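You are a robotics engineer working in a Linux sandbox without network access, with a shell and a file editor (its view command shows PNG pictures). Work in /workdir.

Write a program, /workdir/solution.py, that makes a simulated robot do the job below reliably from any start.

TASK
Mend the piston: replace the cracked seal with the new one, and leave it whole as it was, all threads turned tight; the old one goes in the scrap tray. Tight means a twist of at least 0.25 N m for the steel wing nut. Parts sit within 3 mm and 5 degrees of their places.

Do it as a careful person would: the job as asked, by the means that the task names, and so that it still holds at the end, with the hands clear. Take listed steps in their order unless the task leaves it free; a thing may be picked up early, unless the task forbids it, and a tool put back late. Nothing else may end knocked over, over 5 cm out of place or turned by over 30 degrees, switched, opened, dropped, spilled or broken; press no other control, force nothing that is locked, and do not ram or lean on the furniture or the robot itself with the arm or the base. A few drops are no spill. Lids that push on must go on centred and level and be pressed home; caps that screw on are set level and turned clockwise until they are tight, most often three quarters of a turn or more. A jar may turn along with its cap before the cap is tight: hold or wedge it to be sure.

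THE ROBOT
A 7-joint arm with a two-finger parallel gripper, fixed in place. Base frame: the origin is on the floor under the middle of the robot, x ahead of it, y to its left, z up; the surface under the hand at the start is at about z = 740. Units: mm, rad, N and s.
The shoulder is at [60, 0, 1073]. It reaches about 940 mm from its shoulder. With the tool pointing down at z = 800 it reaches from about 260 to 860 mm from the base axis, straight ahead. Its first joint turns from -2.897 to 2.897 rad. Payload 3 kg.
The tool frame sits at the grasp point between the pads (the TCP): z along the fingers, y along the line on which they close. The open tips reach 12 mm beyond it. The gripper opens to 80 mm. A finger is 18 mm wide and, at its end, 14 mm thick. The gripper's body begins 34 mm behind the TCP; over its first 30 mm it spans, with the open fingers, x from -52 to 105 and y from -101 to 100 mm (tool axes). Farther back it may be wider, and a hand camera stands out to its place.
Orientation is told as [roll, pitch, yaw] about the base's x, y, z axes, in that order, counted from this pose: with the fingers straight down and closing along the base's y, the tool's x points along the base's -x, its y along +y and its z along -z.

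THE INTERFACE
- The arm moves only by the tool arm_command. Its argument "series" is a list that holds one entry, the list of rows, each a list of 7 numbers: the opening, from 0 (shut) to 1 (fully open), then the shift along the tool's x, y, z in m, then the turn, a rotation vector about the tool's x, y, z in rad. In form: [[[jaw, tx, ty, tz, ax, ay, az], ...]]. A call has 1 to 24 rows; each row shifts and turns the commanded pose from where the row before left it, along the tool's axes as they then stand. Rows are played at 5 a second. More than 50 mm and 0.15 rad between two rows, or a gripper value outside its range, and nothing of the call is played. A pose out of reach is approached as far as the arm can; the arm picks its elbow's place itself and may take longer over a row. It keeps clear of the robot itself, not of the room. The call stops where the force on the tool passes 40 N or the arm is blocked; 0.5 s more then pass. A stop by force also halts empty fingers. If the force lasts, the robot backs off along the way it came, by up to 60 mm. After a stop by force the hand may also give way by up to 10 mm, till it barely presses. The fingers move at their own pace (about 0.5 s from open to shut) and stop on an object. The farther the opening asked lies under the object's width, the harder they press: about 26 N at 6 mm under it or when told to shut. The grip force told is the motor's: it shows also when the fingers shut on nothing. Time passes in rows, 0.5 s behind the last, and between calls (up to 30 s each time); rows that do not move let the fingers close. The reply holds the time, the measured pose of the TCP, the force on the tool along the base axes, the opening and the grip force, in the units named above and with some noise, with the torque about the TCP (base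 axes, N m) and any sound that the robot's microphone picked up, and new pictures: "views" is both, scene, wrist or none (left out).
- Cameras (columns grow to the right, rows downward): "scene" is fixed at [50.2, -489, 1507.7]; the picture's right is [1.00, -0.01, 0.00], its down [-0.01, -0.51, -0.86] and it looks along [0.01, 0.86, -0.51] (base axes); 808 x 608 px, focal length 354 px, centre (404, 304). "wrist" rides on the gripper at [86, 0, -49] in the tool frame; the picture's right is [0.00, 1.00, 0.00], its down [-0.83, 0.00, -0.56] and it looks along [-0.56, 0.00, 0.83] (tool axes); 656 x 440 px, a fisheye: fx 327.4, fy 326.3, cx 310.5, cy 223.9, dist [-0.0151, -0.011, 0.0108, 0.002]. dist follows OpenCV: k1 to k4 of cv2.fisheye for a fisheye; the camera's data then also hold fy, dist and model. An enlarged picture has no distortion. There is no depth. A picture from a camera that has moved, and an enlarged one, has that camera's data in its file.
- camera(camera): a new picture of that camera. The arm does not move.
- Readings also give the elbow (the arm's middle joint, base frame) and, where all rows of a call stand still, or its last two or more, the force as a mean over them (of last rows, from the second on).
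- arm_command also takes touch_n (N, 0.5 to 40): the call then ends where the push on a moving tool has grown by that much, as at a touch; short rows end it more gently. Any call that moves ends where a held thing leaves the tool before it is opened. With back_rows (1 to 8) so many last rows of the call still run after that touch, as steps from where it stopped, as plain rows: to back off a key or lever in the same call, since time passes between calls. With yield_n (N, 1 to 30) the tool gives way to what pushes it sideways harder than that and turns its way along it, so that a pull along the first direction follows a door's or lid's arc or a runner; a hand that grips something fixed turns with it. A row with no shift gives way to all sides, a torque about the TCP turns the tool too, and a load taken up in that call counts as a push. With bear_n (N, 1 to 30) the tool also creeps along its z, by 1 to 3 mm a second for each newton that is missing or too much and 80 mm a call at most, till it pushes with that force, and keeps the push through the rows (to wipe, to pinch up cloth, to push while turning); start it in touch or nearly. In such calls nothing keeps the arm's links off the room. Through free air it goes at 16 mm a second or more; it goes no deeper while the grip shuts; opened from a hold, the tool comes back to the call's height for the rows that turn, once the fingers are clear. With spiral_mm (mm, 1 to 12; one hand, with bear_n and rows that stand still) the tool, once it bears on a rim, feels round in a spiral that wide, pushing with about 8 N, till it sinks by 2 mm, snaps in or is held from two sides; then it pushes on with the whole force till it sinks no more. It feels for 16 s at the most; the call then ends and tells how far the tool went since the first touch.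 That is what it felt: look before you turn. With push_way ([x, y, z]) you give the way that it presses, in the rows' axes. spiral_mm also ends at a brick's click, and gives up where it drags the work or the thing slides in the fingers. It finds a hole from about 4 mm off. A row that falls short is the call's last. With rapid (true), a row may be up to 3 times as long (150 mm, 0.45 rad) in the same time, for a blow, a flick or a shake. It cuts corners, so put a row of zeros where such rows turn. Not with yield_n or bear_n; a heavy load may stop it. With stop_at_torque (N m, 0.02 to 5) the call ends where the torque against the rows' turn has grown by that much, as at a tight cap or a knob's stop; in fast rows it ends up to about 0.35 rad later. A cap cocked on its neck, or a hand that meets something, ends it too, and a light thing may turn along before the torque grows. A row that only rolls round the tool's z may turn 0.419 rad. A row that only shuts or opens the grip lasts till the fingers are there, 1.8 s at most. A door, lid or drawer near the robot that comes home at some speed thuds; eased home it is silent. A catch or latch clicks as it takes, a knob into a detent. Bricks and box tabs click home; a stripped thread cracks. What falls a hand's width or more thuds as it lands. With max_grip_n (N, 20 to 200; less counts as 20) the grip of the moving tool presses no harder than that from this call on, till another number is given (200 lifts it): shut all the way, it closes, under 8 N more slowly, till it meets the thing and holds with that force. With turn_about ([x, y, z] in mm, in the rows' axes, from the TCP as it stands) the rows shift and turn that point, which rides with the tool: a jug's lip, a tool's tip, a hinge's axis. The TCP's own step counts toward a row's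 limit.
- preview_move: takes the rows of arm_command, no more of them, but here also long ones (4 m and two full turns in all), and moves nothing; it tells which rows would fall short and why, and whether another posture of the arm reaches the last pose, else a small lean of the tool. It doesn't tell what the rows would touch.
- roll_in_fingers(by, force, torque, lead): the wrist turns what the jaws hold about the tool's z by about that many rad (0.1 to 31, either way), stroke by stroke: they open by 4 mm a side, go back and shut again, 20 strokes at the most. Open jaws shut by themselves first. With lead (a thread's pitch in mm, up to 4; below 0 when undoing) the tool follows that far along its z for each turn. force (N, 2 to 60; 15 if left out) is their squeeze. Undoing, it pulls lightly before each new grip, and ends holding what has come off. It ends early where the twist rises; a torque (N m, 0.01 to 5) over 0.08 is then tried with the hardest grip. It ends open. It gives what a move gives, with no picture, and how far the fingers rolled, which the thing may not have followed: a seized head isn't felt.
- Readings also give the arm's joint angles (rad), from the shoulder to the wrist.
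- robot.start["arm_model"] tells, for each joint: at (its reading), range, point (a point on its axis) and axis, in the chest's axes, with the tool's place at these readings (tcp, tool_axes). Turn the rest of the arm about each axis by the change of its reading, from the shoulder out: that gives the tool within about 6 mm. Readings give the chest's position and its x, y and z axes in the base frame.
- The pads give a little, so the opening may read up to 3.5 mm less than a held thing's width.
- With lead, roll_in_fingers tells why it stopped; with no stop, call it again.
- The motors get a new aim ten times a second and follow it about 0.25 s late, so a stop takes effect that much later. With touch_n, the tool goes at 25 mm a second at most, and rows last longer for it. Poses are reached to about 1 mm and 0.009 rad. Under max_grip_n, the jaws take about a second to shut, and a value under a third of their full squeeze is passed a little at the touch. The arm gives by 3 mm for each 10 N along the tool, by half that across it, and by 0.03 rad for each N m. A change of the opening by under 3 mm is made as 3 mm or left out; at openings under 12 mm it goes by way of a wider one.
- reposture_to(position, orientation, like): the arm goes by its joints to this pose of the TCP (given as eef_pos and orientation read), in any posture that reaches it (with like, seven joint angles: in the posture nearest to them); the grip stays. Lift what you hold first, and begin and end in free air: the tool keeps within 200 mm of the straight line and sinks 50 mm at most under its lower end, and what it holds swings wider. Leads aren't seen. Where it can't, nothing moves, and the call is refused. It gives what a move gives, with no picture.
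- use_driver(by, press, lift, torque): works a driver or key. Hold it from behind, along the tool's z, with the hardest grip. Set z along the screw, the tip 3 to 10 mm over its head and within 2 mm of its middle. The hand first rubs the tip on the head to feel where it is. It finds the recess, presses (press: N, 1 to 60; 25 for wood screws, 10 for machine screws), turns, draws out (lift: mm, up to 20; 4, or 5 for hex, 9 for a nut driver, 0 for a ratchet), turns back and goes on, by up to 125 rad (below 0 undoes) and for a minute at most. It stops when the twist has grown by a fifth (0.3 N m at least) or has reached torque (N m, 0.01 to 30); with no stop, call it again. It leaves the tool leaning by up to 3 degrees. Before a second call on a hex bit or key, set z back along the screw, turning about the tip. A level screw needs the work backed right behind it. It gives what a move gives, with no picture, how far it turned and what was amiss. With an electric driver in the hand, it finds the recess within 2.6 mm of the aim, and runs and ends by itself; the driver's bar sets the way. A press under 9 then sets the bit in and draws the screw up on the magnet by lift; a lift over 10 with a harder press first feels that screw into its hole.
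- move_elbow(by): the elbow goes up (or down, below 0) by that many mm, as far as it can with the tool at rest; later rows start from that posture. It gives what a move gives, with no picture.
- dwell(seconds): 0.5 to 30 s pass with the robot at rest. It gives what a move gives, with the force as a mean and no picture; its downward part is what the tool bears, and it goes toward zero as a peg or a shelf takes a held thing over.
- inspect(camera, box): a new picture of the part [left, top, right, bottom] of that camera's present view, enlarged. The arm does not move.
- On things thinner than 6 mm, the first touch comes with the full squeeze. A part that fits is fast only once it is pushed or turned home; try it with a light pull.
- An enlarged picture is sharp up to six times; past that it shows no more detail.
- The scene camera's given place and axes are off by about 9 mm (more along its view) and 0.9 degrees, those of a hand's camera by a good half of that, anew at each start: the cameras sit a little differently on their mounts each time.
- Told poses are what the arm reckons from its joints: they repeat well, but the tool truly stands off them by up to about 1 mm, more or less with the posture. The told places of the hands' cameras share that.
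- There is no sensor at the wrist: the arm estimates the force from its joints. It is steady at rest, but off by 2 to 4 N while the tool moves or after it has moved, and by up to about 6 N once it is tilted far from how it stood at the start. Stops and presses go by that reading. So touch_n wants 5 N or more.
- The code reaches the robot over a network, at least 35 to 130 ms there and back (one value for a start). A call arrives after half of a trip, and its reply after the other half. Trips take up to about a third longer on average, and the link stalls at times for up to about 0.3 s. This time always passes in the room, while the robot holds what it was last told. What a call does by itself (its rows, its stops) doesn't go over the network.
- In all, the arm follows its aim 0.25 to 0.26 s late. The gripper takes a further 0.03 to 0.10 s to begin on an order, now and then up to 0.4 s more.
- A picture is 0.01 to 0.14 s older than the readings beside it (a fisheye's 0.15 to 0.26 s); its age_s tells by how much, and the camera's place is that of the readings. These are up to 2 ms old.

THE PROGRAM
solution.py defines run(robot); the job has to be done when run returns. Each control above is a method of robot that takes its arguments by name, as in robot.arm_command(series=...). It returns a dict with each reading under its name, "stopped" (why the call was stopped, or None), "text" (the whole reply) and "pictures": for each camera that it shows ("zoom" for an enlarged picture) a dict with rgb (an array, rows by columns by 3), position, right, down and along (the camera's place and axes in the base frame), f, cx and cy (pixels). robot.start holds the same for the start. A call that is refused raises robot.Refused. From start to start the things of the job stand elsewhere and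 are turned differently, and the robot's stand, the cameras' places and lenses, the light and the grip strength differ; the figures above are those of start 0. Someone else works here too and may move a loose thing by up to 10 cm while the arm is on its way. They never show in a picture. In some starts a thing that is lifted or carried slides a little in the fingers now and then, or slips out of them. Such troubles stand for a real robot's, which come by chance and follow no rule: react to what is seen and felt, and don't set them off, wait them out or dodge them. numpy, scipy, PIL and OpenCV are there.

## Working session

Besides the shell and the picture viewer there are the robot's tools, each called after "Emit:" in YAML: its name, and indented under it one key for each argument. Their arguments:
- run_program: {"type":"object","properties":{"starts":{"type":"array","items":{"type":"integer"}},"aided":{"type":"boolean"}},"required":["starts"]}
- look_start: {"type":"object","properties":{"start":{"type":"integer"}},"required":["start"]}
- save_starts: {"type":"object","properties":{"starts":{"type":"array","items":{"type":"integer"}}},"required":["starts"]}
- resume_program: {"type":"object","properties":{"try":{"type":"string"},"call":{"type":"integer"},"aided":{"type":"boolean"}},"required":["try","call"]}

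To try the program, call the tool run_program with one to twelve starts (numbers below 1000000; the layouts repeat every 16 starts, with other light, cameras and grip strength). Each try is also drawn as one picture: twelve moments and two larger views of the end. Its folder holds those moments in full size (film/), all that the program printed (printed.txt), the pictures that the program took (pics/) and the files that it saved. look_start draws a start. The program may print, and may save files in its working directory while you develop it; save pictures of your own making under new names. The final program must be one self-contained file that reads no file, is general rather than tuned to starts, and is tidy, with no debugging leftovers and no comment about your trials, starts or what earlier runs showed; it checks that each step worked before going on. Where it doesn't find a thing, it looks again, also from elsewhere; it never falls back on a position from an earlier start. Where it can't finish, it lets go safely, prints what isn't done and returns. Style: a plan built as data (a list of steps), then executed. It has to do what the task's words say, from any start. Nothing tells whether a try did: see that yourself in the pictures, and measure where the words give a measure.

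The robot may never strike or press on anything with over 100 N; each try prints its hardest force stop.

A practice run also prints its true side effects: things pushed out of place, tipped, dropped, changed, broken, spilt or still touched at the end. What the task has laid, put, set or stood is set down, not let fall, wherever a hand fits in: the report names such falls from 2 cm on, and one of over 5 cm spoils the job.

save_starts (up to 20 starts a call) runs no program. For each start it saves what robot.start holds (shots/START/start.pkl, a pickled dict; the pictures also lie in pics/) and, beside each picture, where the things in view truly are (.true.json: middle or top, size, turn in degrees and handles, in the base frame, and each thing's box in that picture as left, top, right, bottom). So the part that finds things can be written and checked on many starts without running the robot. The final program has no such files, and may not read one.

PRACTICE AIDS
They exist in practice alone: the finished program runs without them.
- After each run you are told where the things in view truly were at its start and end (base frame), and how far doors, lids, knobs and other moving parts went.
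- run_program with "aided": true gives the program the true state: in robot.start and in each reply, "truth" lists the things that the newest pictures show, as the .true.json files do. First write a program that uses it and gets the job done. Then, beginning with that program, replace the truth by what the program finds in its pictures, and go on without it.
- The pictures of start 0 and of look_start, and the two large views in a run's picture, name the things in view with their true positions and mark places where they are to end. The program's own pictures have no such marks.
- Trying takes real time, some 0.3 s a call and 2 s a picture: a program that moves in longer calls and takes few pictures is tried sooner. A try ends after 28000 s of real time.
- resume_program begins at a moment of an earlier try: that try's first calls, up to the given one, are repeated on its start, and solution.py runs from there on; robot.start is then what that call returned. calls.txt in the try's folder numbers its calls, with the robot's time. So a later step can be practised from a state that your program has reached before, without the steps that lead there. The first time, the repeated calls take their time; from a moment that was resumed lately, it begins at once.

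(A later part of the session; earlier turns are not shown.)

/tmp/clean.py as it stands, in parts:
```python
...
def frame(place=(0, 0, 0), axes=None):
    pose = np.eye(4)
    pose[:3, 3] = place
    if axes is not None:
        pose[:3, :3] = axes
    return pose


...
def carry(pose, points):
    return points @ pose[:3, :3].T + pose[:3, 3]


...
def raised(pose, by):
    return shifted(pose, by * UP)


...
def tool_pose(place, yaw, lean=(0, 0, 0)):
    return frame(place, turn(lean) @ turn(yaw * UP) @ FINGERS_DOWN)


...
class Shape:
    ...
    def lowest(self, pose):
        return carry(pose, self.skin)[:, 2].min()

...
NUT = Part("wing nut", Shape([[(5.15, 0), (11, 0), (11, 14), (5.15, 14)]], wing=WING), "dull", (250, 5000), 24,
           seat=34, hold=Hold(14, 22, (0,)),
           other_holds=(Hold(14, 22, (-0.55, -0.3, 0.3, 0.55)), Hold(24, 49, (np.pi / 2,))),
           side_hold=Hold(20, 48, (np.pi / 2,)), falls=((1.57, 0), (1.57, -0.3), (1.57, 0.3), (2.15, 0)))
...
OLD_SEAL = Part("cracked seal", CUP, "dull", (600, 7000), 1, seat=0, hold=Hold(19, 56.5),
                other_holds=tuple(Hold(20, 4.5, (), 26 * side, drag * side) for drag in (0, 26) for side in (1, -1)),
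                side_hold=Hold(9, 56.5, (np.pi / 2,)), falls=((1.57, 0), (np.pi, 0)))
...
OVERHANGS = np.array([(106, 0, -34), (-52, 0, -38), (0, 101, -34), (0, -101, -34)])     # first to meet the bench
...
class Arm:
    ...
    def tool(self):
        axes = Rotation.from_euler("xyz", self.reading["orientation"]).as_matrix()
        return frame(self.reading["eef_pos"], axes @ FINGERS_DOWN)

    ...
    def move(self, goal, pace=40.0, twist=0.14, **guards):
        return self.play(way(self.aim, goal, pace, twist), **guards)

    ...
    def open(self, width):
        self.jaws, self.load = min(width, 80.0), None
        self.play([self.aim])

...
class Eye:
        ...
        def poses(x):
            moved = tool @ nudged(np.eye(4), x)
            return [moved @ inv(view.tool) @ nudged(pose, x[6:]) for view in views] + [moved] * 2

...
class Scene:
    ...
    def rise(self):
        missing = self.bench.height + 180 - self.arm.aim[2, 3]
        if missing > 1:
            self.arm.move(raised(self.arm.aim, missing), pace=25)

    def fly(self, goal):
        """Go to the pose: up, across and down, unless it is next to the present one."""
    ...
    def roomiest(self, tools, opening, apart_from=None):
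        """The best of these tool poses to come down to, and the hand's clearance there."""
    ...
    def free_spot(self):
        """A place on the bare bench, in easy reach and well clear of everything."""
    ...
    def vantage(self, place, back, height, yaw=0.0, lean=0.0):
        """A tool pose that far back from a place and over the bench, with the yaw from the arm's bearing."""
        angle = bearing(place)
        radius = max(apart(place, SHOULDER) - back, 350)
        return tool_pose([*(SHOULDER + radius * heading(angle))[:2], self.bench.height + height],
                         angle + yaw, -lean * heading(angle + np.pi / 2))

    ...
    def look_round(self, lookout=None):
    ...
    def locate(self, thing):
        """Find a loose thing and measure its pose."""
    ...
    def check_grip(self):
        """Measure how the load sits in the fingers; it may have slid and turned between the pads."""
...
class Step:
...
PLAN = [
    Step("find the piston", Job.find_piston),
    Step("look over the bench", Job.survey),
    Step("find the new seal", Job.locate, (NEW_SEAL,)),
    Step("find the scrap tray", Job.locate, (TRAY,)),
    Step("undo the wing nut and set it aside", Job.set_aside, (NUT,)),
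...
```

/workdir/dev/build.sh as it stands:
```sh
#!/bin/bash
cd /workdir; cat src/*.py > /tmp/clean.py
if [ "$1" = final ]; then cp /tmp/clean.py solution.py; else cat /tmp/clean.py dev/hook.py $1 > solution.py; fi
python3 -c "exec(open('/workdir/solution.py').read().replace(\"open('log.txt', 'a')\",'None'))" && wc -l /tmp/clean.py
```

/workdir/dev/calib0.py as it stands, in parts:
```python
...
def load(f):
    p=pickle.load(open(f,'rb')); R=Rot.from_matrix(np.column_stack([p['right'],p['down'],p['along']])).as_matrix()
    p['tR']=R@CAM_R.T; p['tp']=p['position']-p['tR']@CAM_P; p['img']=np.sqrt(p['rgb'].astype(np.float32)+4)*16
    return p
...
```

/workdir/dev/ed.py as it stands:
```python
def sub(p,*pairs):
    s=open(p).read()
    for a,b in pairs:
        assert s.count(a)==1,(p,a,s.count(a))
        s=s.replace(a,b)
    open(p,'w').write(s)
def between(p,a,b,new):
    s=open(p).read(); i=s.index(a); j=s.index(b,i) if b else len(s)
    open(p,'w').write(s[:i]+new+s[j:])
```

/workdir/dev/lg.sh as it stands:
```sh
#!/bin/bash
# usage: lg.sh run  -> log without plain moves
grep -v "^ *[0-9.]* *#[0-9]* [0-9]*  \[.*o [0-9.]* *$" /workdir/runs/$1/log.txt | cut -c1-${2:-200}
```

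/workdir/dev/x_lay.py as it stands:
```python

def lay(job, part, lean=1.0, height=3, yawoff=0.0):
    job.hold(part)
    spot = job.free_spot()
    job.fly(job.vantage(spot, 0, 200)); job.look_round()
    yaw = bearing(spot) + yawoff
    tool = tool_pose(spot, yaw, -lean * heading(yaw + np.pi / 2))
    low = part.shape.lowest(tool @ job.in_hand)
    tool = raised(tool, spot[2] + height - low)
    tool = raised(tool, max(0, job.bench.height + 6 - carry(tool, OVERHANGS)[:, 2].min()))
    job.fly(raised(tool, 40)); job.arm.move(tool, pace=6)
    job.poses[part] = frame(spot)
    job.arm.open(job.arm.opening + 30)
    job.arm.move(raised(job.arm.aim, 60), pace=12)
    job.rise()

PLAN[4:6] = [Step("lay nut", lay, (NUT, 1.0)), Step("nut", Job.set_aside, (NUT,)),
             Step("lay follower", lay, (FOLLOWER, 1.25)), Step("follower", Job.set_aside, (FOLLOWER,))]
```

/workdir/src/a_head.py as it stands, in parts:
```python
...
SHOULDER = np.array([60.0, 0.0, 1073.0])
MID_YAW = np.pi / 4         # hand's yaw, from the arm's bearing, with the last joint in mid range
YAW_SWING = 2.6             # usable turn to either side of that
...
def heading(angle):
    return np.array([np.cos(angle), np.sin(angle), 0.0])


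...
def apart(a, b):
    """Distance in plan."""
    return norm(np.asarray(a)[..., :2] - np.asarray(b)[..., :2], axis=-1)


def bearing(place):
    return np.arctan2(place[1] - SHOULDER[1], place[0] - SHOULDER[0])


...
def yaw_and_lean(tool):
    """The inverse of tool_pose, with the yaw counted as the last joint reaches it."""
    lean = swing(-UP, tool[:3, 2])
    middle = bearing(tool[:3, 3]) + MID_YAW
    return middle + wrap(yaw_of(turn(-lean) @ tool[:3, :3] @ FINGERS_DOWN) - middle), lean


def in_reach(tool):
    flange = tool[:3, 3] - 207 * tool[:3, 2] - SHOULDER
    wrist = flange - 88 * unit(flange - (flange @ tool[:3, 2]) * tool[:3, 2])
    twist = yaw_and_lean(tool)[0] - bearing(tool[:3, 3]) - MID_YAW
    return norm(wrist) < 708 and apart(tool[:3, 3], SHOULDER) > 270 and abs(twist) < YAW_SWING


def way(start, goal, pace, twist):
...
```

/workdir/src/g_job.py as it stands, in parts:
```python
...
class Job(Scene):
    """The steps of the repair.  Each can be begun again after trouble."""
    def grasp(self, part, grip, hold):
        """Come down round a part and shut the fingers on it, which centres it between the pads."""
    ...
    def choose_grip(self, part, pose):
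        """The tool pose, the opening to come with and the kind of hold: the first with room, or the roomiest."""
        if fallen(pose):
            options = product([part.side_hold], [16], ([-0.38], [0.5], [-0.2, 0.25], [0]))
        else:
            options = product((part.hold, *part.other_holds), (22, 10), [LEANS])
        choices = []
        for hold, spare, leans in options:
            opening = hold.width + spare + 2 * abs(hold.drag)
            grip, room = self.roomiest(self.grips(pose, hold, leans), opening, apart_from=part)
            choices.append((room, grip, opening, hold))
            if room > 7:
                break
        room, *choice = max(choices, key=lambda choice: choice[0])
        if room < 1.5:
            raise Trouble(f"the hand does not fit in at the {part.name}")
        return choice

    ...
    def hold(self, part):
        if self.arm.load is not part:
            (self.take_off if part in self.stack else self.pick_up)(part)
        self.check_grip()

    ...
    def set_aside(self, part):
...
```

```bash
cd /workdir && ls; python3 - <<'EOF'
import pickle,glob
f=sorted(glob.glob('shots/*/start.pkl'))[0]
s=pickle.load(open(f,'rb'))
import pprint; pprint.pprint(s['arm_model'],width=200)
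EOF
grep -n "joint 5" runs/018_start7/*.txt | head -3 | cut -c1-600; ls runs/018_start7; sed -n 120,128p runs/018_start7/calls.txt | cut -c1-400
```

```text
dev
pics
runs
shots
solution.py
src
start0
{'at': [1.13062, -0.61593, -0.2529, 2.47121, -0.15237, 1.27566, 0.96779],
 'axis': [[0.0, 0.0, 1.0], [-0.9047, 0.4262, 0.0], [-0.2462, -0.5226, 0.8163], [-0.7889, 0.5973, 0.1445], [0.5427, 0.7874, -0.2922], [-0.8235, 0.5674, -0.0006], [-0.0003, -0.0014, -1.0]],
 'point': [[60.0, 0.0, 0.0], [60.0, 0.0, 0.0], [-17.8, -165.1, 257.9], [28.7, -114.9, 304.1], [260.9, 200.0, 269.9], [260.9, 200.0, 269.9], [310.8, 272.3, 162.8]],
 'range': [[-2.86234, 2.86234], [-1.72788, 1.72788], [-2.86234, 2.86234], [0.10472, 3.03687], [-2.86234, 2.86234], [-0.57596, 3.12414], [-3.64774, 2.07694]],
 'slides': [False, False, False, False, False, False, False],
 'tcp': [310.7, 272.1, 62.8],
 'tool_axes': [[-1.0, 0.0002, 0.0003], [0.0002, 1.0, -0.0014], [-0.0003, -0.0014, -1.0]]}
runs/018_start7/log.txt:152: 184.1       #126 7  [419.5, 336.1, 857.2] [-0.002, -0.993, 0.754] F [-1.6, -2.0, 2.6] Tz 0.17 o 21.5 ['out of reach, approached as far as the arm can: row 1 (row 1: joint 5 at its end (1 is at the shoulder); short']
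runs/018_start7/log.txt:168: 197.4       #135 3  [420.1, 335.9, 859.7] [0.0, -1.002, 0.754] F [0.0, -1.8, 3.0] Tz 0.24 o 21.5 ['out of reach, approached as far as the arm can: row 3 (row 3: joint 5 at its end (1 is at the shoulder); short']
runs/018_start7/log.txt:170: 198.6       #136 8  [419.9, 336.0, 858.0] [0.002, -1.0, 0.75] F [-0.1, -2.1, 3.7] Tz 0.29 o 21.5 ['out of reach, approached as far as the arm can: row 1 (row 1: joint 5 at its end (1 is at the shoulder); short']
cal2.pkl
cal5.pkl
calls.txt
film
film.png
log.txt
m003_piston.jpg
m003_piston.pkl
m004_piston.jpg
m004_piston.pkl
m005_piston.jpg
m005_piston.pkl
m006_piston.jpg
m006_piston.pkl
m010_cup.jpg
m010_cup.pkl
m013_tray.jpg
m013_tray.pkl
m014_nut.jpg
m014_nut.pkl
m015_nut.jpg
m015_nut.pkl
m016_nut.jpg
m016_nut.pkl
m017_nut.jpg
m017_nut.pkl
m018_nut.jpg
m018_nut.pkl
m019_nut.jpg
m019_nut.pkl
m020_nut.jpg
m020_nut.pkl
m021_nut.jpg
m021_nut.pkl
m022_nut.jpg
m022_nut.pkl
m023_nut.jpg
m023_nut.pkl
m024_nut.jpg
m024_nut.pkl
m025_nut.jpg
m025_nut.pkl
m026_nut.jpg
m026_nut.pkl
m027_nut.jpg
m027_nut.pkl
m029_nut.jpg
m029_nut.pkl
m031_nut.jpg
m031_nut.pkl
m033_nut.jpg
m033_nut.pkl
m035_nut.jpg
m035_nut.pkl
m037_nut.jpg
m037_nut.pkl
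m039_nut.jpg
m039_nut.pkl
m041_nut.jpg
m041_nut.pkl
m043_nut.jpg
m043_nut.pkl
m045_nut.jpg
m045_nut.pkl
m046_nut.jpg
m046_nut.pkl
pics
printed.txt
solution.py
w001.jpg
w001.pkl
w002.jpg
w002.pkl
w007.jpg
w007.pkl
w008.jpg
w008.pkl
w009.jpg
w009.pkl
w011.jpg
w011.pkl
w012.jpg
w012.pkl
w028.jpg
w028.pkl
w030.jpg
w030.pkl
w032.jpg
w032.pkl
w034.jpg
w034.pkl
w036.jpg
w036.pkl
w038.jpg
w038.pkl
w040.jpg
w040.pkl
w042.jpg
w042.pkl
w044.jpg
w044.pkl
120 172.4 s inspect
121 177.1 s arm_command
122 178.2 s dwell
123 178.2 s camera
124 182.9 s arm_command
125 184.1 s arm_command
126 184.8 s arm_command
127 185.9 s arm_command
128 189.2 s arm_command
```

```bash
cd /workdir && python3 - <<'EOF'
exec(open('dev/ed.py').read())
sub('src/a_head.py',("""    twist = yaw_and_lean(tool)[0] - bearing(tool[:3, 3]) - MID_YAW
    return norm(wrist) < 708 and apart(tool[:3, 3], SHOULDER) > 270 and abs(twist) < YAW_SWING
""","""    twist = yaw_and_lean(tool)[0] - bearing(tool[:3, 3]) - MID_YAW
    outward = tool[:3, 2] @ heading(bearing(tool[:3, 3]))
    return norm(wrist) < 708 and apart(tool[:3, 3], SHOULDER) > 270 and abs(twist) < YAW_SWING and outward < 0.5
"""))
sub('dev/x_lay.py',("yawoff=0.0","yawoff=1.57"))
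EOF
dev/build.sh dev/x_lay.py
```

```text
1387 /tmp/clean.py
```

Emit:
run_program:
  starts: [7,9]
  aided: true

```text
start 7: the program ran to its end; ended at 684 s after 495 calls; force stops 0; side effects: none; picture: runs/019_start7/film.png
truly, at the start (base frame, mm): backing plate middle [658.0, 375.0, 813.0], turned -45.0 degrees; new seal middle [623.0, 171.0, 749.0], turned -108.0 degrees; brass follower middle [658.0, 375.0, 835.0], turned -45.0 degrees; steel wing nut middle [658.0, 375.0, 864.0], turned -45.0 degrees; cracked seal middle [658.0, 375.0, 825.0], turned -45.0 degrees; scrap tray top [488.0, 559.0, 744.0], turned -45.0 degrees
truly, at the end (base frame, mm): backing plate middle [658.0, 375.0, 813.0], turned -45.0 degrees; new seal middle [658.0, 375.0, 825.0], turned -93.0 degrees; brass follower middle [657.0, 376.0, 835.0], turned 9.0 degrees; steel wing nut middle [658.0, 375.0, 864.0], turned -59.0 degrees; cracked seal middle [492.0, 558.0, 753.0], turned 6.0 degrees; scrap tray top [488.0, 559.0, 744.0], turned -45.0 degrees
Trouble: the fingers met something on their way to the follower.
Trouble: the arm fell short of its aim (stopped in row 2: the held thing left the tool; the commanded pose is now the measured one).
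Trouble: the fingers met something on their way to the follower.
The piston has its new seal, and the cracked one is in the scrap tray.

start 9: the program ran to its end; ended at 653 s after 457 calls; force stops 0; side effects: none; picture: runs/019_start9/film.png
truly, at the start (base frame, mm): backing plate middle [693.0, 410.0, 813.0], turned -45.0 degrees; new seal middle [765.0, 201.0, 749.0], turned -17.0 degrees; brass follower middle [693.0, 410.0, 835.0], turned -45.0 degrees; steel wing nut middle [693.0, 410.0, 864.0], turned -45.0 degrees; cracked seal middle [693.0, 410.0, 825.0], turned -45.0 degrees; scrap tray top [523.0, 594.0, 744.0], turned -45.0 degrees
truly, at the end (base frame, mm): backing plate middle [693.0, 410.0, 813.0], turned -45.0 degrees; new seal middle [694.0, 410.0, 825.0], turned 0.0 degrees; brass follower middle [693.0, 410.0, 835.0], turned -95.0 degrees; steel wing nut middle [693.0, 410.0, 864.0], turned -42.0 degrees; cracked seal middle [523.0, 595.0, 753.0], turned 4.0 degrees; scrap tray top [523.0, 594.0, 744.0], turned -45.0 degrees
Trouble: the follower is no longer where it was.
The piston has its new seal, and the cracked one is in the scrap tray.
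```

```bash
cd /workdir && dev/lg.sh 019_start7 190 | awk '/STEP lay wing/{f=1} /STEP scrap/{f=0} f' | awk '/free_spot/{g=1} g' | grep -v "wide\|spots" | head -150
```

```text
 176.3   free_spot [432.  292.  740.3]
 176.3       TRUE steel wing nut [432.0, 291.0, 941.0] 38.0 1
 182.1       TRUE steel wing nut [433.0, 291.0, 920.0] 128.0 58
 186.6       TRUE steel wing nut [432.0, 291.0, 858.0] 128.0 58
 187.8       TRUE steel wing nut [432.0, 292.0, 817.0] 128.0 58
 189.7       TRUE steel wing nut [423.0, 302.0, 754.0] 128.0 0
 193.2 === STEP set_aside wing nut
 193.2 pick_up wing nut
 193.2   roomiest [432.  292.  920.3] [ 0.67  0.   -0.    0.  ] room 22.0
 198.6   match 029_nut [422.57 302.41 740.39] yaw 128.2 tilt 0.0 share 0.71 moved [-9.43 10.41  0.09] cpu 1.1
 198.6   roomiest [422.57 302.41 754.39] [ 2.24  0.   -0.    0.  ] room 22.0
 206.2   match 030_nut [423.   302.51 739.95] yaw 128.2 tilt 0.0 share 0.87 moved [ 0.43  0.1  -0.44] cpu 0.5
 206.2 grasp wing nut  
 208.7       #142 9 {'touch_n': 8} [422.5, 302.4, 753.6] [0.003, 0.002, 2.241] F [-0.4, 0.5, 0.9] Tz -0.03 o 44.4 
 212.2       TRUE steel wing nut [423.0, 301.0, 921.0] 128.0 0
 214.1       TRUE steel wing nut [423.0, 302.0, 921.0] 128.0 0
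 215.2   match 031_nut [ 0.05 -0.11 13.55] yaw -179.7 tilt 180.0 share 0.84 moved [ 7.49 -0.11  2.34] cpu 2.1
 215.2   check_grip [ 0.05 -0.11 13.55] axis [    0.57     0.19 -1000.  ]
 215.2   free_spot [432.  292.  740.3]
 215.2       TRUE steel wing nut [432.0, 292.0, 942.0] 38.0 0
 220.3       TRUE steel wing nut [432.0, 291.0, 941.0] 38.0 0
 221.4 bring_over 
 221.4   roomiest [431.98 292.12 753.85] [ 0.67 -0.    0.    0.  ] room 22.0
 221.4       TRUE steel wing nut [432.0, 291.0, 795.0] 38.0 0
 223.3       TRUE steel wing nut [431.0, 291.0, 795.0] 38.0 0
 224.4   match 033_nut [-0.3  -0.09 13.76] yaw -179.8 tilt 179.9 share 0.94 moved [7.31 0.02 2.55] cpu 1.9
 224.4   check_grip [-0.3  -0.09 13.76] axis [    1.6      0.02 -1000.  ]
 224.4 set_down  
 224.4       TRUE steel wing nut [431.0, 292.0, 754.0] 38.0 0
 224.4       #153 12 {'touch_n': 6.0} [431.6, 292.1, 753.0] [-0.003, 0.003, 0.67] F [0.9, 0.0, 1.0] Tz 0.01 o 21.5 ['stopped in row 12: the force on the tool changed by as much as was asked;
 229.4       TRUE steel wing nut [431.0, 291.0, 754.0] 38.0 0
 232.8   match 034_nut [431.4  291.96 739.8 ] yaw 37.9 tilt 0.0 share 0.84 moved [-0.6  -0.04 -0.5 ] cpu 0.7
 232.8 === STEP lay follower 
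 232.8 take_off follower
 239.8   match 035_follower [657.67 375.81 819.57] yaw 135.2 tilt 0.2 share 0.94 moved [ 0.64  0.25 -0.73] cpu 0.4
 239.8 grasp follower  
 245.6       #168 9 {'touch_n': 8} [657.5, 376.0, 848.2] [0.003, -0.005, 0.564] F [0.9, -0.5, 1.3] Tz 0.01 o 46.2 
 247.9       TRUE backing plate [657.0, 375.0, 813.0] -45.0 0
 247.9       TRUE brass follower [657.0, 375.0, 835.0] -45.0 0
 247.9       TRUE cracked seal [657.0, 375.0, 825.0] -45.0 0
 249.1       TRUE brass follower [658.0, 375.0, 886.0] -45.0 0
 249.1       #170 13 {'touch_n': 15} [657.9, 376.2, 899.5] [0.007, 0.0, 0.557] F [0.1, -1.5, -1.9] Tz -0.14 o 22.9 
 252.2       TRUE brass follower [658.0, 375.0, 906.0] -45.0 0
 254.0   match 036_follower [ 0.01 -0.19 28.71] yaw 80.0 tilt 179.7 share 0.91 moved [16.38 -0.19  5.1 ] cpu 0.7
 254.0   check_grip [ 0.01 -0.19 28.71] axis [  -0.28    5.64 -999.98]
 254.0   free_spot [336.  416.  740.3]
 254.0       TRUE brass follower [337.0, 415.0, 926.0] -20.0 0
 259.0       TRUE brass follower [327.0, 423.0, 915.0] 60.0 72
 263.9       TRUE brass follower [326.0, 423.0, 870.0] 60.0 72
 264.9       TRUE brass follower [326.0, 424.0, 831.0] 60.0 72
 266.8       TRUE brass follower [339.0, 402.0, 756.0] 52.0 115
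 267.8       TRUE brass follower [338.0, 401.0, 756.0] 47.0 113
 270.1 === STEP set_aside follower
 270.1 pick_up follower
 270.1   roomiest [336.  416.  920.3] [ 0.99  0.   -0.    0.  ] room 22.0
 275.9   match 038_follower [337.02 407.26 741.74] yaw 2.4 tilt 0.0 share 0.17 moved [ 1.02 -8.74  1.45] cpu 0.6
 275.9   match 039_follower [323.89 399.72 761.57] yaw 96.8 tilt 113.2 share 0.90 moved [-12.11 -29.92  -2.1 ] cpu 1.3
 275.9   roomiest [343.93 402.4  755.58] [ 3.26 -0.04  0.38  0.  ] room 22.0
 286.1   match 040_follower [323.39 399.   762.31] yaw 96.9 tilt 113.5 share 0.97 moved [-0.5  -0.72  0.74] cpu 0.4
 286.1 grasp follower  
 290.3       TRUE brass follower [338.0, 400.0, 756.0] 47.0 113
 290.3       #196 9 {'touch_n': 8} [344.1, 401.2, 774.8] [-0.004, -0.384, -3.018] F [0.8, -1.2, 4.2] Tz -0.04 o 40.3 ['stopped in row 6: the force on the tool changed by as much as was asked
 292.2 PRINT Trouble: the fingers met something on their way to the follower.
 292.2 recover 
 292.2       TRUE brass follower [335.0, 397.0, 756.0] 50.0 113
 292.2       #197 6  [342.6, 400.8, 811.8] [-0.004, -0.377, -3.016] F [-0.3, -0.9, -1.4] Tz -0.07 o 40.0 ['stopped in row 2: the held thing left the tool; the commanded pose is now the measu
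 293.0 PRINT Trouble: the arm fell short of its aim (stopped in row 2: the held thing left the tool; the commanded pose is now the measured one).
 293.0 recover 
 293.0       TRUE brass follower [335.0, 397.0, 756.0] 51.0 113
 294.5 pick_up follower
 294.5   roomiest [323.39 399.   920.3 ] [ 0.99  0.   -0.    0.  ] room 22.0
 299.9   match 041_follower [332.75 400.36 741.45] yaw 2.2 tilt 0.0 share 0.18 moved [9.36 1.37 1.15] cpu 0.7
 299.9   match 042_follower [320.98 395.65 761.77] yaw 99.9 tilt 113.3 share 0.92 moved [ -2.41 -16.99  -1.91] cpu 1.3
 299.9   roomiest [340.81 399.55 755.58] [ 3.32 -0.07  0.37  0.  ] room 22.0
 310.0   match 043_follower [320.58 394.73 762.3 ] yaw 99.9 tilt 113.4 share 0.92 moved [-0.4  -0.93  0.54] cpu 0.4
 310.0 grasp follower  
 312.4       TRUE brass follower [333.0, 400.0, 756.0] 49.0 113
 312.4       #210 9 {'touch_n': 8} [341.0, 398.8, 774.3] [-0.002, -0.384, -2.969] F [0.5, -0.6, -1.1] Tz 0.04 o 40.3 ['stopped in row 6: the force on the tool changed by as much as was asked
 314.3 PRINT Trouble: the fingers met something on their way to the follower.
 314.3 recover 
 314.3       TRUE brass follower [331.0, 403.0, 756.0] 58.0 113
 316.0 pick_up follower
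 316.0   roomiest [320.58 394.73 920.3 ] [ 0.99  0.   -0.    0.  ] room 21.5
 321.6   match 044_follower [328.39 406.12 741.75] yaw -0.0 tilt 0.0 share 0.17 moved [ 7.81 11.4   1.45] cpu 0.7
 321.6   match 045_follower [317.31 399.31 761.67] yaw 107.3 tilt 113.2 share 0.92 moved [-3.27 -9.05 -2.  ] cpu 1.2
 321.6   roomiest [336.51 405.64 755.58] [ 3.44 -0.11  0.36  0.  ] room 22.0
 331.9   match 046_follower [317.13 398.28 762.25] yaw 107.3 tilt 113.6 share 0.94 moved [-0.18 -1.03  0.59] cpu 0.4
 331.9 grasp follower  
 334.3       TRUE brass follower [330.0, 405.0, 756.0] 58.0 113
 334.3       #223 8 {'touch_n': 8} [336.3, 404.8, 756.8] [0.002, -0.38, -2.84] F [1.0, -0.2, -0.3] Tz -0.15 o 39.6 
 336.5       TRUE brass follower [331.0, 403.0, 756.0] 61.0 114
 337.6       TRUE brass follower [331.0, 403.0, 920.0] 61.0 114
 339.6       TRUE brass follower [331.0, 403.0, 921.0] 61.0 114
 340.6   match 047_follower [-20.78  -0.17   1.98] yaw -89.7 tilt 87.8 share 0.87 moved [-2.36 -0.17 11.79] cpu 0.6
 340.6   check_grip [-20.78  -0.17   1.98] axis [999.26   3.95  38.34]
 340.6   free_spot [336.  416.  740.3]
 340.6       TRUE brass follower [340.0, 421.0, 939.0] -39.0 92
 346.1       TRUE brass follower [340.0, 421.0, 939.0] -40.0 92
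 347.1 bring_over 
 347.1   roomiest [335.21 414.97 772.34] [ 0.99 -0.79  0.53  0.  ] room 22.0
 347.1       TRUE brass follower [336.0, 416.0, 915.0] 30.0 38
 349.4       TRUE brass follower [336.0, 416.0, 807.0] 30.0 38
 352.1   match 049_follower [-20.89  -0.13   2.02] yaw -89.7 tilt 87.8 share 0.96 moved [-2.62  0.04 12.13] cpu 0.7
 352.1   check_grip [-20.89  -0.13   2.02] axis [999.24   4.3   38.87]
 352.1 set_down  
 352.1       TRUE brass follower [336.0, 416.0, 765.0] 30.0 38
 352.1       #235 12 {'touch_n': 6.0} [335.5, 415.4, 771.5] [0.002, 0.951, 0.988] F [1.2, -0.8, -1.2] Tz -0.16 o 21.8 ['stopped in row 12: the force on the tool changed by as much as was ask
 356.0       TRUE brass follower [339.0, 422.0, 755.0] 34.0 0
 359.4   match 050_follower [338.36 421.61 739.66] yaw -0.3 tilt 0.0 share 0.90 moved [ 2.36  5.61 -0.63] cpu 0.4
```

```bash
cd /workdir && dev/lg.sh 019_start9 170 | awk '/STEP lay follower/{f=1} /STEP scrap/{f=0} f' | awk '/free_spot/{g=1} g' | grep -v "wide\|spots" | head -70
```

```text
 264.6   free_spot [584.   196.   740.13]
 264.6       TRUE brass follower [583.0, 195.0, 926.0] -57.0 0
 267.9       TRUE brass follower [584.0, 196.0, 927.0] -57.0 0
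 268.9       TRUE brass follower [580.0, 207.0, 915.0] 25.0 72
 274.0       TRUE brass follower [580.0, 207.0, 872.0] 25.0 72
 275.7       TRUE brass follower [580.0, 207.0, 832.0] 25.0 72
 277.8       TRUE brass follower [606.0, 195.0, 757.0] 29.0 112
 282.0 === STEP set_aside follower
 282.0 pick_up follower
 282.0   roomiest [584.   196.   920.13] [ 0.36  0.   -0.    0.  ] room 22.0
 288.0   match 038_follower [612.36 199.31 739.58] yaw -1.8 tilt 0.0 share 0.17 moved [28.36  3.31 -0.55] cpu 0.7
 288.0   match 039_follower [602.88 208.03 761.99] yaw 14.0 tilt 112.3 share 0.91 moved [18.88 -1.61 -1.51] cpu 1.3
 288.0   roomiest [607.86 188.29 755.41] [ 1.82  0.37  0.09 -0.  ] room 22.0
 297.4   match 040_follower [602.58 208.05 762.12] yaw 14.0 tilt 112.4 share 0.94 moved [-0.3   0.02  0.13] cpu 0.4
 297.4 grasp follower  
 299.9       TRUE brass follower [603.0, 195.0, 757.0] 28.0 112
 299.9       #194 9 {'touch_n': 8} [608.2, 189.4, 754.6] [-0.002, -0.379, 1.817] F [-0.1, -0.6, 1.7] Tz 0.21 o 39.4 
 302.3       TRUE brass follower [606.0, 198.0, 757.0] 30.0 112
 303.5       TRUE brass follower [605.0, 197.0, 921.0] 30.0 112
 306.6   match 041_follower [-23.68   0.16   1.27] yaw -90.5 tilt 89.5 share 0.85 moved [-6.35  0.16 12.88] cpu 0.7
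 306.6   check_grip [-23.68   0.16   1.27] axis [999.92  -8.79   8.97]
 306.6   free_spot [584.   196.   740.13]
 306.6       TRUE brass follower [592.0, 199.0, 938.0] -68.0 91
 311.9 bring_over 
 311.9   roomiest [580.33 194.65 773.59] [ 0.36 -0.34  0.89  0.  ] room 22.0
 311.9       TRUE brass follower [584.0, 196.0, 912.0] -99.0 36
 314.2       TRUE brass follower [584.0, 197.0, 805.0] -99.0 36
 316.9   match 043_follower [-23.73   0.14   1.3 ] yaw -90.5 tilt 89.5 share 0.95 moved [-3.46 -0.01 13.62] cpu 0.6
 316.9   check_grip [-23.73   0.14   1.3 ] axis [999.93  -8.47   8.65]
 316.9 set_down  
 316.9       TRUE brass follower [585.0, 197.0, 765.0] -99.0 35
 316.9       #206 12 {'touch_n': 6.0} [581.5, 195.2, 772.5] [-0.014, 0.949, 0.354] F [-1.3, -2.1, -3.3] Tz 0.09 o 23.1 ['stopped in row 12: the force on the tool changed 
 320.8       TRUE brass follower [590.0, 198.0, 755.0] -103.0 0
 324.2   match 044_follower [590.11 198.18 739.39] yaw -4.5 tilt 0.0 share 0.96 moved [ 6.11  2.18 -0.74] cpu 0.4
```

```bash
cd /workdir && python3 - <<'EOF'
exec(open('dev/ed.py').read())
sub('src/g_job.py',("product([part.side_hold], [16], ([-0.38], [0.5], [-0.2, 0.25], [0]))","product([part.side_hold], (26, 14), ([-0.38], [0.5], [-0.2, 0.25], [0]))"))
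EOF
cat > dev/x_lay.py <<'EOF'

def lay(job, part, hold, pick_lean, lean):
    job.set_aside(part)
    pose = job.locate(part)
    grips = [g for g in job.grips(pose, hold, [pick_lean])]
    grip, room = job.roomiest(grips, hold.width + 20, part)
    job.arm.open(hold.width + 20)
    job.fly(raised(grip, 42)); job.grasp(part, grip, hold); job.rise(); job.check_grip()
    spot = job.free_spot()
    job.fly(job.vantage(spot, 0, 200)); job.look_round()
    yaw = bearing(spot) + 1.57
    tool = tool_pose(spot, yaw, -lean * heading(yaw + np.pi / 2))
    low = part.shape.lowest(tool @ job.in_hand)
    tool = raised(tool, spot[2] + 3 - low)
    tool = raised(tool, max(0, job.bench.height + 6 - carry(tool, OVERHANGS)[:, 2].min()))
    job.fly(raised(tool, 40)); job.arm.move(tool, pace=6)
    job.poses[part] = frame(spot)
    job.arm.open(job.arm.opening + 30)
    job.arm.move(raised(job.arm.aim, 60), pace=12)
    job.rise()

PLAN[4:5] = [Step("lay nut", lay, (NUT, NUT.other_holds[1], 0.45, 1.1)), Step("nut", Job.set_aside, (NUT,))]
PLAN[7:7] = [Step("lay cup", lay, (OLD_SEAL, OLD_SEAL.hold, 0.8, 1.15))]
EOF
dev/build.sh dev/x_lay.py
```

```text
1387 /tmp/clean.py
```

Emit:
run_program:
  starts: [14,4]
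  aided: true

```text
start 14: the program ran to its end; ended at 391 s after 263 calls; force stops 0; side effects: none; picture: runs/020_start14/film.png
truly, at the start (base frame, mm): backing plate middle [658.0, 445.0, 813.0], turned -45.0 degrees; new seal middle [708.0, 152.0, 749.0], turned -97.0 degrees; brass follower middle [658.0, 445.0, 835.0], turned -45.0 degrees; steel wing nut middle [658.0, 445.0, 864.0], turned -45.0 degrees; cracked seal middle [658.0, 445.0, 825.0], turned -45.0 degrees; scrap tray top [488.0, 629.0, 744.0], turned -45.0 degrees
truly, at the end (base frame, mm): backing plate middle [658.0, 445.0, 813.0], turned -45.0 degrees; new seal middle [708.0, 152.0, 749.0], turned -97.0 degrees; brass follower middle [658.0, 445.0, 835.0], turned -45.0 degrees; steel wing nut middle [493.0, 213.0, 750.0], turned 165.0 degrees; cracked seal middle [658.0, 445.0, 825.0], turned -45.0 degrees; scrap tray top [488.0, 629.0, 744.0], turned -45.0 degrees; scrap tray middle [488.0, 629.0, 754.0], turned -45.0 degrees
Trouble: the fingers did not get hold of the wing nut.
Trouble: the wing nut does not stand where it was put.
Trouble: the wing nut does not stand where it was put.
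Trouble: the arm fell short of its aim (stopped in row 2: the held thing left the tool; the commanded pose is now the measured one).
Trouble: the hand does not fit in at the wing nut.
Trouble: the hand does not fit in at the wing nut.
Trouble: the hand does not fit in at the wing nut.
Trouble: the hand does not fit in at the wing nut.
Not done: nut; take off the follower and set it aside; lay cup; put the cracked seal in the scrap tray; put the new seal on the rod; put the follower back; put the wing nut back; turn the wing nut tight; check the piston; check the scrap tray; stand clear.

start 4: the program ran to its end; ended at 743 s after 504 calls; force stops 0; side effects: none; picture: runs/020_start4/film.png
truly, at the start (base frame, mm): backing plate middle [658.0, 445.0, 813.0], turned -45.0 degrees; new seal middle [759.0, 230.0, 749.0], turned -145.0 degrees; brass follower middle [658.0, 445.0, 835.0], turned -45.0 degrees; steel wing nut middle [658.0, 445.0, 864.0], turned -45.0 degrees; cracked seal middle [658.0, 445.0, 825.0], turned -45.0 degrees; scrap tray top [488.0, 629.0, 744.0], turned -45.0 degrees; scrap tray middle [488.0, 629.0, 754.0], turned -45.0 degrees
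truly, at the end (base frame, mm): backing plate middle [657.0, 446.0, 813.0], turned -45.0 degrees; new seal middle [658.0, 445.0, 825.0], turned -127.0 degrees; brass follower middle [658.0, 446.0, 835.0], turned -44.0 degrees; steel wing nut middle [658.0, 445.0, 864.0], turned -55.0 degrees; cracked seal middle [487.0, 630.0, 753.0], turned 13.0 degrees; scrap tray top [488.0, 629.0, 744.0], turned -45.0 degrees
Trouble: the fingers did not get hold of the wing nut.
The piston has its new seal, and the cracked one is in the scrap tray.
```

```bash
cd /workdir; dev/lg.sh 020_start14 180 | awk '/STEP lay wing/{f=1} f' | awk '/pick_up/{g=1} g' | grep -v "wide\|spots" | head -140
```

```text
 223.4 pick_up wing nut
 223.4   roomiest [540. 236. 920.] [ 0.46  0.   -0.    0.  ] room 22.0
 229.2   match 034_nut [540.15 259.05 739.2 ] yaw 130.8 tilt 0.0 share 0.13 moved [ 0.15 23.05 -0.8 ] cpu 0.8
 229.2   match 035_nut [532.43 259.97 751.45] yaw 28.8 tilt 92.5 share 0.70 moved [-7.57  9.99  0.47] cpu 2.4
 229.2   roomiest [541.77 242.3  755.28] [ 2.07  0.33  0.18 -0.  ] room 22.0
 239.7   match 036_nut [532.29 260.38 750.22] yaw 27.3 tilt 89.9 share 0.72 moved [-0.14  0.42 -1.23] cpu 0.3
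 239.7 grasp wing nut  
 242.0       #169 8 {'touch_n': 8} [541.6, 242.7, 755.1] [-0.005, -0.381, 2.077] F [0.8, 0.2, 3.4] Tz 0.08 o 73.6 
 244.1       TRUE steel wing nut [494.0, 272.0, 749.0] -116.0 122
 245.7 PRINT Trouble: the fingers did not get hold of the wing nut.
 245.7 recover 
 248.6 pick_up wing nut
 248.6   roomiest [532.29 260.38 920.  ] [ 0.5  0.  -0.   0. ] room 22.0
 253.0   match 037_nut [501.36 272.99 737.56] yaw 17.0 tilt 0.0 share 0.20 moved [-30.93  12.61  -2.44] cpu 0.8
 253.0   match 038_nut [505.72 266.47 756.17] yaw -116.5 tilt 122.4 share 0.81 moved [-26.57  -7.89   5.19] cpu 2.8
 253.0   roomiest [490.46 273.72 755.28] [-0.46 -0.17 -0.34  0.  ] room 8.0
 262.8   match 039_nut [505.3  266.5  756.89] yaw -115.1 tilt 121.7 share 0.85 moved [-0.42  0.03  0.73] cpu 0.3
 262.8 grasp wing nut  
 265.1       #184 9 {'touch_n': 8} [489.5, 273.7, 755.4] [0.005, -0.381, -0.463] F [0.2, -0.2, 6.0] Tz 0.11 o 74.2 
 267.4       TRUE steel wing nut [494.0, 272.0, 749.0] -116.0 121
 268.6       TRUE steel wing nut [493.0, 271.0, 914.0] -116.0 121
 270.6       TRUE steel wing nut [493.0, 272.0, 914.0] -116.0 121
 271.6   match 040_nut [-17.33   0.31   5.41] yaw -90.8 tilt 81.3 share 0.75 moved [-0.67  0.31 10.87] cpu 1.7
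 271.6   check_grip [-17.33   0.31   5.41] axis [988.47 -15.54 150.6 ]
 271.6   free_spot [540. 236. 740.]
 271.6       TRUE steel wing nut [541.0, 238.0, 933.0] -63.0 100
 275.9       TRUE steel wing nut [541.0, 238.0, 932.0] -63.0 100
 277.0 bring_over 
 277.0   roomiest none
 277.0   roomiest [543.24 237.61 764.99] [ 0.46 -0.41  0.79  0.  ] room 22.0
 277.0       TRUE steel wing nut [538.0, 236.0, 913.0] -62.0 49
 279.3       TRUE steel wing nut [539.0, 237.0, 798.0] -62.0 49
 281.9   match 042_nut [-17.31   0.34   5.24] yaw -90.6 tilt 80.4 share 0.77 moved [ 0.04  0.03 10.56] cpu 1.7
 281.9   check_grip [-17.31   0.34   5.24] axis [986.04 -13.67 165.95]
 281.9 set_down  
 281.9       TRUE steel wing nut [539.0, 236.0, 758.0] -62.0 48
 281.9       #196 12 {'touch_n': 6.0} [543.1, 237.6, 764.5] [-0.019, 0.894, 0.45] F [-1.0, 1.1, 6.1] Tz 0.15 o 48.5 ['stopped in row 12: the force on the tool changed by as much as
 286.8       TRUE steel wing nut [522.0, 228.0, 749.0] -67.0 122
 289.9   match 043_nut [526.25 229.66 738.54] yaw 72.4 tilt 0.0 share 0.16 moved [-13.75  -6.34  -1.46] cpu 0.6
 289.9 PRINT Trouble: the wing nut does not stand where it was put.
 289.9 recover 
 292.1 pick_up wing nut
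 292.1   roomiest [540. 236. 920.] [ 0.46  0.   -0.    0.  ] room 22.0
 295.1   match 044_nut [528.04 230.32 739.43] yaw 45.5 tilt 0.0 share 0.19 moved [-11.96  -5.68  -0.57] cpu 0.9
 295.1   match 045_nut [534.19 232.85 755.34] yaw -66.3 tilt 121.8 share 0.79 moved [ -5.81 -17.12   4.37] cpu 2.8
 295.1   roomiest [518.55 226.21 755.28] [ 0.41  0.15 -0.35  0.  ] room 0.0
 295.1   roomiest [518.55 226.21 756.  ] [ 3.56  0.2  -0.46  0.  ] room 0.0
 295.1   roomiest [518.55 226.21 754.5 ] [ 3.56  0.1  -0.23  0.  ] room 20.3
 307.9   match 046_nut [533.16 232.98 756.49] yaw -66.4 tilt 122.3 share 0.78 moved [-1.04  0.12  1.14] cpu 0.3
 307.9 grasp wing nut  
 312.1       #215 9 {'touch_n': 8} [517.9, 226.1, 755.7] [0.002, 0.246, -2.725] F [0.8, -0.5, 3.7] Tz 0.2 o 73.6 
 314.4       TRUE steel wing nut [523.0, 228.0, 749.0] -67.0 121
 315.6       TRUE steel wing nut [523.0, 229.0, 914.0] -67.0 121
 317.5       TRUE steel wing nut [523.0, 229.0, 913.0] -67.0 121
 318.6   match 047_nut [16.36 -0.02  3.06] yaw 90.3 tilt 72.3 share 0.82 moved [ 4.54 -0.02 -8.95] cpu 2.0
 318.6   check_grip [16.36 -0.02  3.06] axis [-952.4    -4.3   304.83]
 318.6   free_spot [540. 236. 740.]
 318.6       TRUE steel wing nut [537.0, 235.0, 932.0] 116.0 108
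 326.0       TRUE steel wing nut [537.0, 235.0, 931.0] 116.0 108
 327.0 bring_over 
 327.0   roomiest none
 327.0   roomiest none
 327.0   roomiest none
 327.0   roomiest none
 327.0   roomiest none
 327.0   roomiest none
 327.0   roomiest none
 327.0   roomiest none
 327.0   roomiest none
 327.0   roomiest [539.95 236.15 760.25] [-0.59 -0.23 -0.34  0.  ] room 21.8
 327.0       TRUE steel wing nut [540.0, 237.0, 911.0] 56.0 84
 330.0       TRUE steel wing nut [540.0, 236.0, 792.0] 56.0 84
 332.6   match 049_nut [16.35 -0.04  3.13] yaw 89.7 tilt 72.5 share 0.79 moved [ 4.57 -0.02 -8.63] cpu 2.1
 332.6   check_grip [16.35 -0.04  3.13] axis [-953.62    7.12  300.91]
 332.6 set_down  
 332.6       TRUE steel wing nut [541.0, 236.0, 752.0] 56.0 91
 332.6       #227 12 {'touch_n': 6.0} [541.2, 235.9, 760.0] [-0.005, -0.41, -0.581] F [0.2, -0.9, 3.6] Tz 0.04 o 48.5 ['stopped in row 12: the force on the tool changed by as much 
 337.8       TRUE steel wing nut [537.0, 233.0, 750.0] 56.0 90
 341.2   match 050_nut [534.15 235.47 741.65] yaw 32.5 tilt 0.0 share 0.22 moved [-5.85 -0.53  1.65] cpu 0.8
 341.2 PRINT Trouble: the wing nut does not stand where it was put.
 341.2 recover 
 343.6 pick_up wing nut
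 343.6   roomiest [540. 236. 920.] [ 0.46  0.   -0.    0.  ] room 22.0
 347.4   match 051_nut [534.72 234.02 738.67] yaw 7.3 tilt 0.0 share 0.15 moved [-5.28 -1.98 -1.34] cpu 0.9
 347.4   match 052_nut [525.95 239.27 750.18] yaw 57.0 tilt 85.5 share 0.61 moved [-14.05 -10.7   -0.8 ] cpu 2.8
 347.4   roomiest [542.41 228.03 755.28] [ 2.56  0.21  0.32 -0.  ] room 22.0
 358.8   match 053_nut [525.33 240.71 750.02] yaw 56.5 tilt 89.5 share 0.76 moved [-0.62  1.43 -0.17] cpu 0.3
 358.8 grasp wing nut  
 361.1       #244 8 {'touch_n': 8} [541.9, 229.4, 755.0] [0.002, -0.378, 2.569] F [0.2, 1.5, 2.3] Tz 0.06 o 73.6 
 363.2       TRUE steel wing nut [538.0, 229.0, 758.0] 46.0 97
 363.2       #245 2  [547.4, 228.1, 766.1] [0.014, -0.366, 2.56] F [-0.8, -0.5, 11.3] Tz -0.09 o 28.7 ['stopped in row 2: the held thing left the tool; the commanded pose is now th
 364.5 PRINT Trouble: the arm fell short of its aim (stopped in row 2: the held thing left the tool; the commanded pose is now the measured one).
 364.5 recover 
 364.5       TRUE steel wing nut [493.0, 213.0, 750.0] 165.0 90
 368.3 pick_up wing nut
 368.3   roomiest [525.33 240.71 920.  ] [ 0.48  0.   -0.    0.  ] room 20.4
 373.5   match 054_nut [499.4  221.98 737.52] yaw 40.3 tilt 0.0 share 0.13 moved [-25.93 -18.72  -2.48] cpu 0.8
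 373.5   match 055_nut [496.89 226.2  748.92] yaw -14.9 tilt 89.5 share 0.68 moved [-28.44 -28.48  -2.06] cpu 2.4
 373.5   roomiest [491.67 206.89 755.28] [ 1.31  0.37 -0.1   0.  ] room 0.0
 373.5   roomiest none
 373.5   roomiest [491.67 206.89 754.2 ] [ 1.31  0.19 -0.05  0.  ] room 0.0
 373.5   roomiest [491.67 206.89 753.  ] [ 1.31  0.   -0.    0.  ] room 0.0
 373.5   roomiest [491.67 206.89 755.28] [ 1.31  0.37 -0.1   0.  ] room 0.0
 373.5   roomiest none
 373.5   roomiest [491.67 206.89 754.2 ] [ 1.31  0.19 -0.05  0.  ] room 0.0
 373.5   roomiest [491.67 206.89 753.  ] [ 1.31  0.   -0.    0.  ] room 0.0
 373.5 PRINT Trouble: the hand does not fit in at the wing nut.
 373.5 recover 
 373.5 pick_up wing nut
 373.5   roomiest [496.89 226.2  920.  ] [ 0.48  0.   -0.    0.  ] room 0.0
 378.7   match 056_nut [493.51 219.26 740.95] yaw 50.1 tilt 0.0 share 0.19 moved [-3.38 -6.94  0.95] cpu 0.7
 378.7   match 057_nut [497.32 226.5  748.18] yaw -14.8 tilt 89.7 share 0.67 moved [  0.44 -13.68  -2.8 ] cpu 2.8
 378.7   roomiest [492.16 207.18 755.28] [ 1.31  0.37 -0.1   0.  ] room 0.0
 378.7   roomiest none
 378.7   roomiest [492.16 207.18 754.2 ] [ 1.31  0.19 -0.05  0.  ] room 0.0
 378.7   roomiest [492.16 207.18 753.  ] [ 1.31  0.   -0.    0.  ] room 0.0
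 378.7   roomiest [492.16 207.18 755.28] [ 1.31  0.37 -0.1   0.  ] room 0.0
 378.7   roomiest none
 378.7   roomiest [492.16 207.18 754.2 ] [ 1.31  0.19 -0.05  0.  ] room 0.0
 378.7   roomiest [492.16 207.18 753.  ] [ 1.31  0.   -0.    0.  ] room 0.0
 378.7 PRINT Trouble: the hand does not fit in at the wing nut.
 378.7 recover 
 378.7 pick_up wing nut
 378.7   roomiest [497.32 226.5  920.  ] [ 0.48  0.   -0.    0.  ] room 0.0
 384.1   match 058_nut [493.45 219.27 741.09] yaw 50.2 tilt 0.0 share 0.20 moved [-3.88 -7.23  1.09] cpu 0.8
 384.1   match 059_nut [497.28 226.49 748.33] yaw -14.9 tilt 89.7 share 0.65 moved [ -0.05 -13.99  -2.65] cpu 2.8
 384.1   roomiest [492.11 207.17 755.28] [ 1.31  0.37 -0.1   0.  ] room 0.0
 384.1   roomiest none
 384.1   roomiest [492.11 207.17 754.2 ] [ 1.31  0.19 -0.05  0.  ] room 0.0
 384.1   roomiest [492.11 207.17 753.  ] [ 1.31  0.   -0.    0.  ] room 0.0
 384.1   roomiest [492.11 207.17 755.28] [ 1.31  0.37 -0.1   0.  ] room 0.0
 384.1   roomiest none
 384.1   roomiest [492.11 207.17 754.2 ] [ 1.31  0.19 -0.05  0.  ] room 0.0
 384.1   roomiest [492.11 207.17 753.  ] [ 1.31  0.   -0.    0.  ] room 0.0
 384.1 PRINT Trouble: the hand does not fit in at the wing nut.
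 384.1 recover 
 384.1 pick_up wing nut
 384.1   roomiest [470.64 212.69 920.  ] [ 0.48  0.   -0.    0.  ] room 0.0
 389.7   match 060_nut [494.08 220.35 740.65] yaw 49.4 tilt 0.0 share 0.14 moved [-3.2  -6.14  0.65] cpu 0.9
 389.7   match 061_nut [496.59 226.64 750.14] yaw -15.0 tilt 90.2 share 0.69 moved [ -0.68 -13.83  -0.84] cpu 3.0
```

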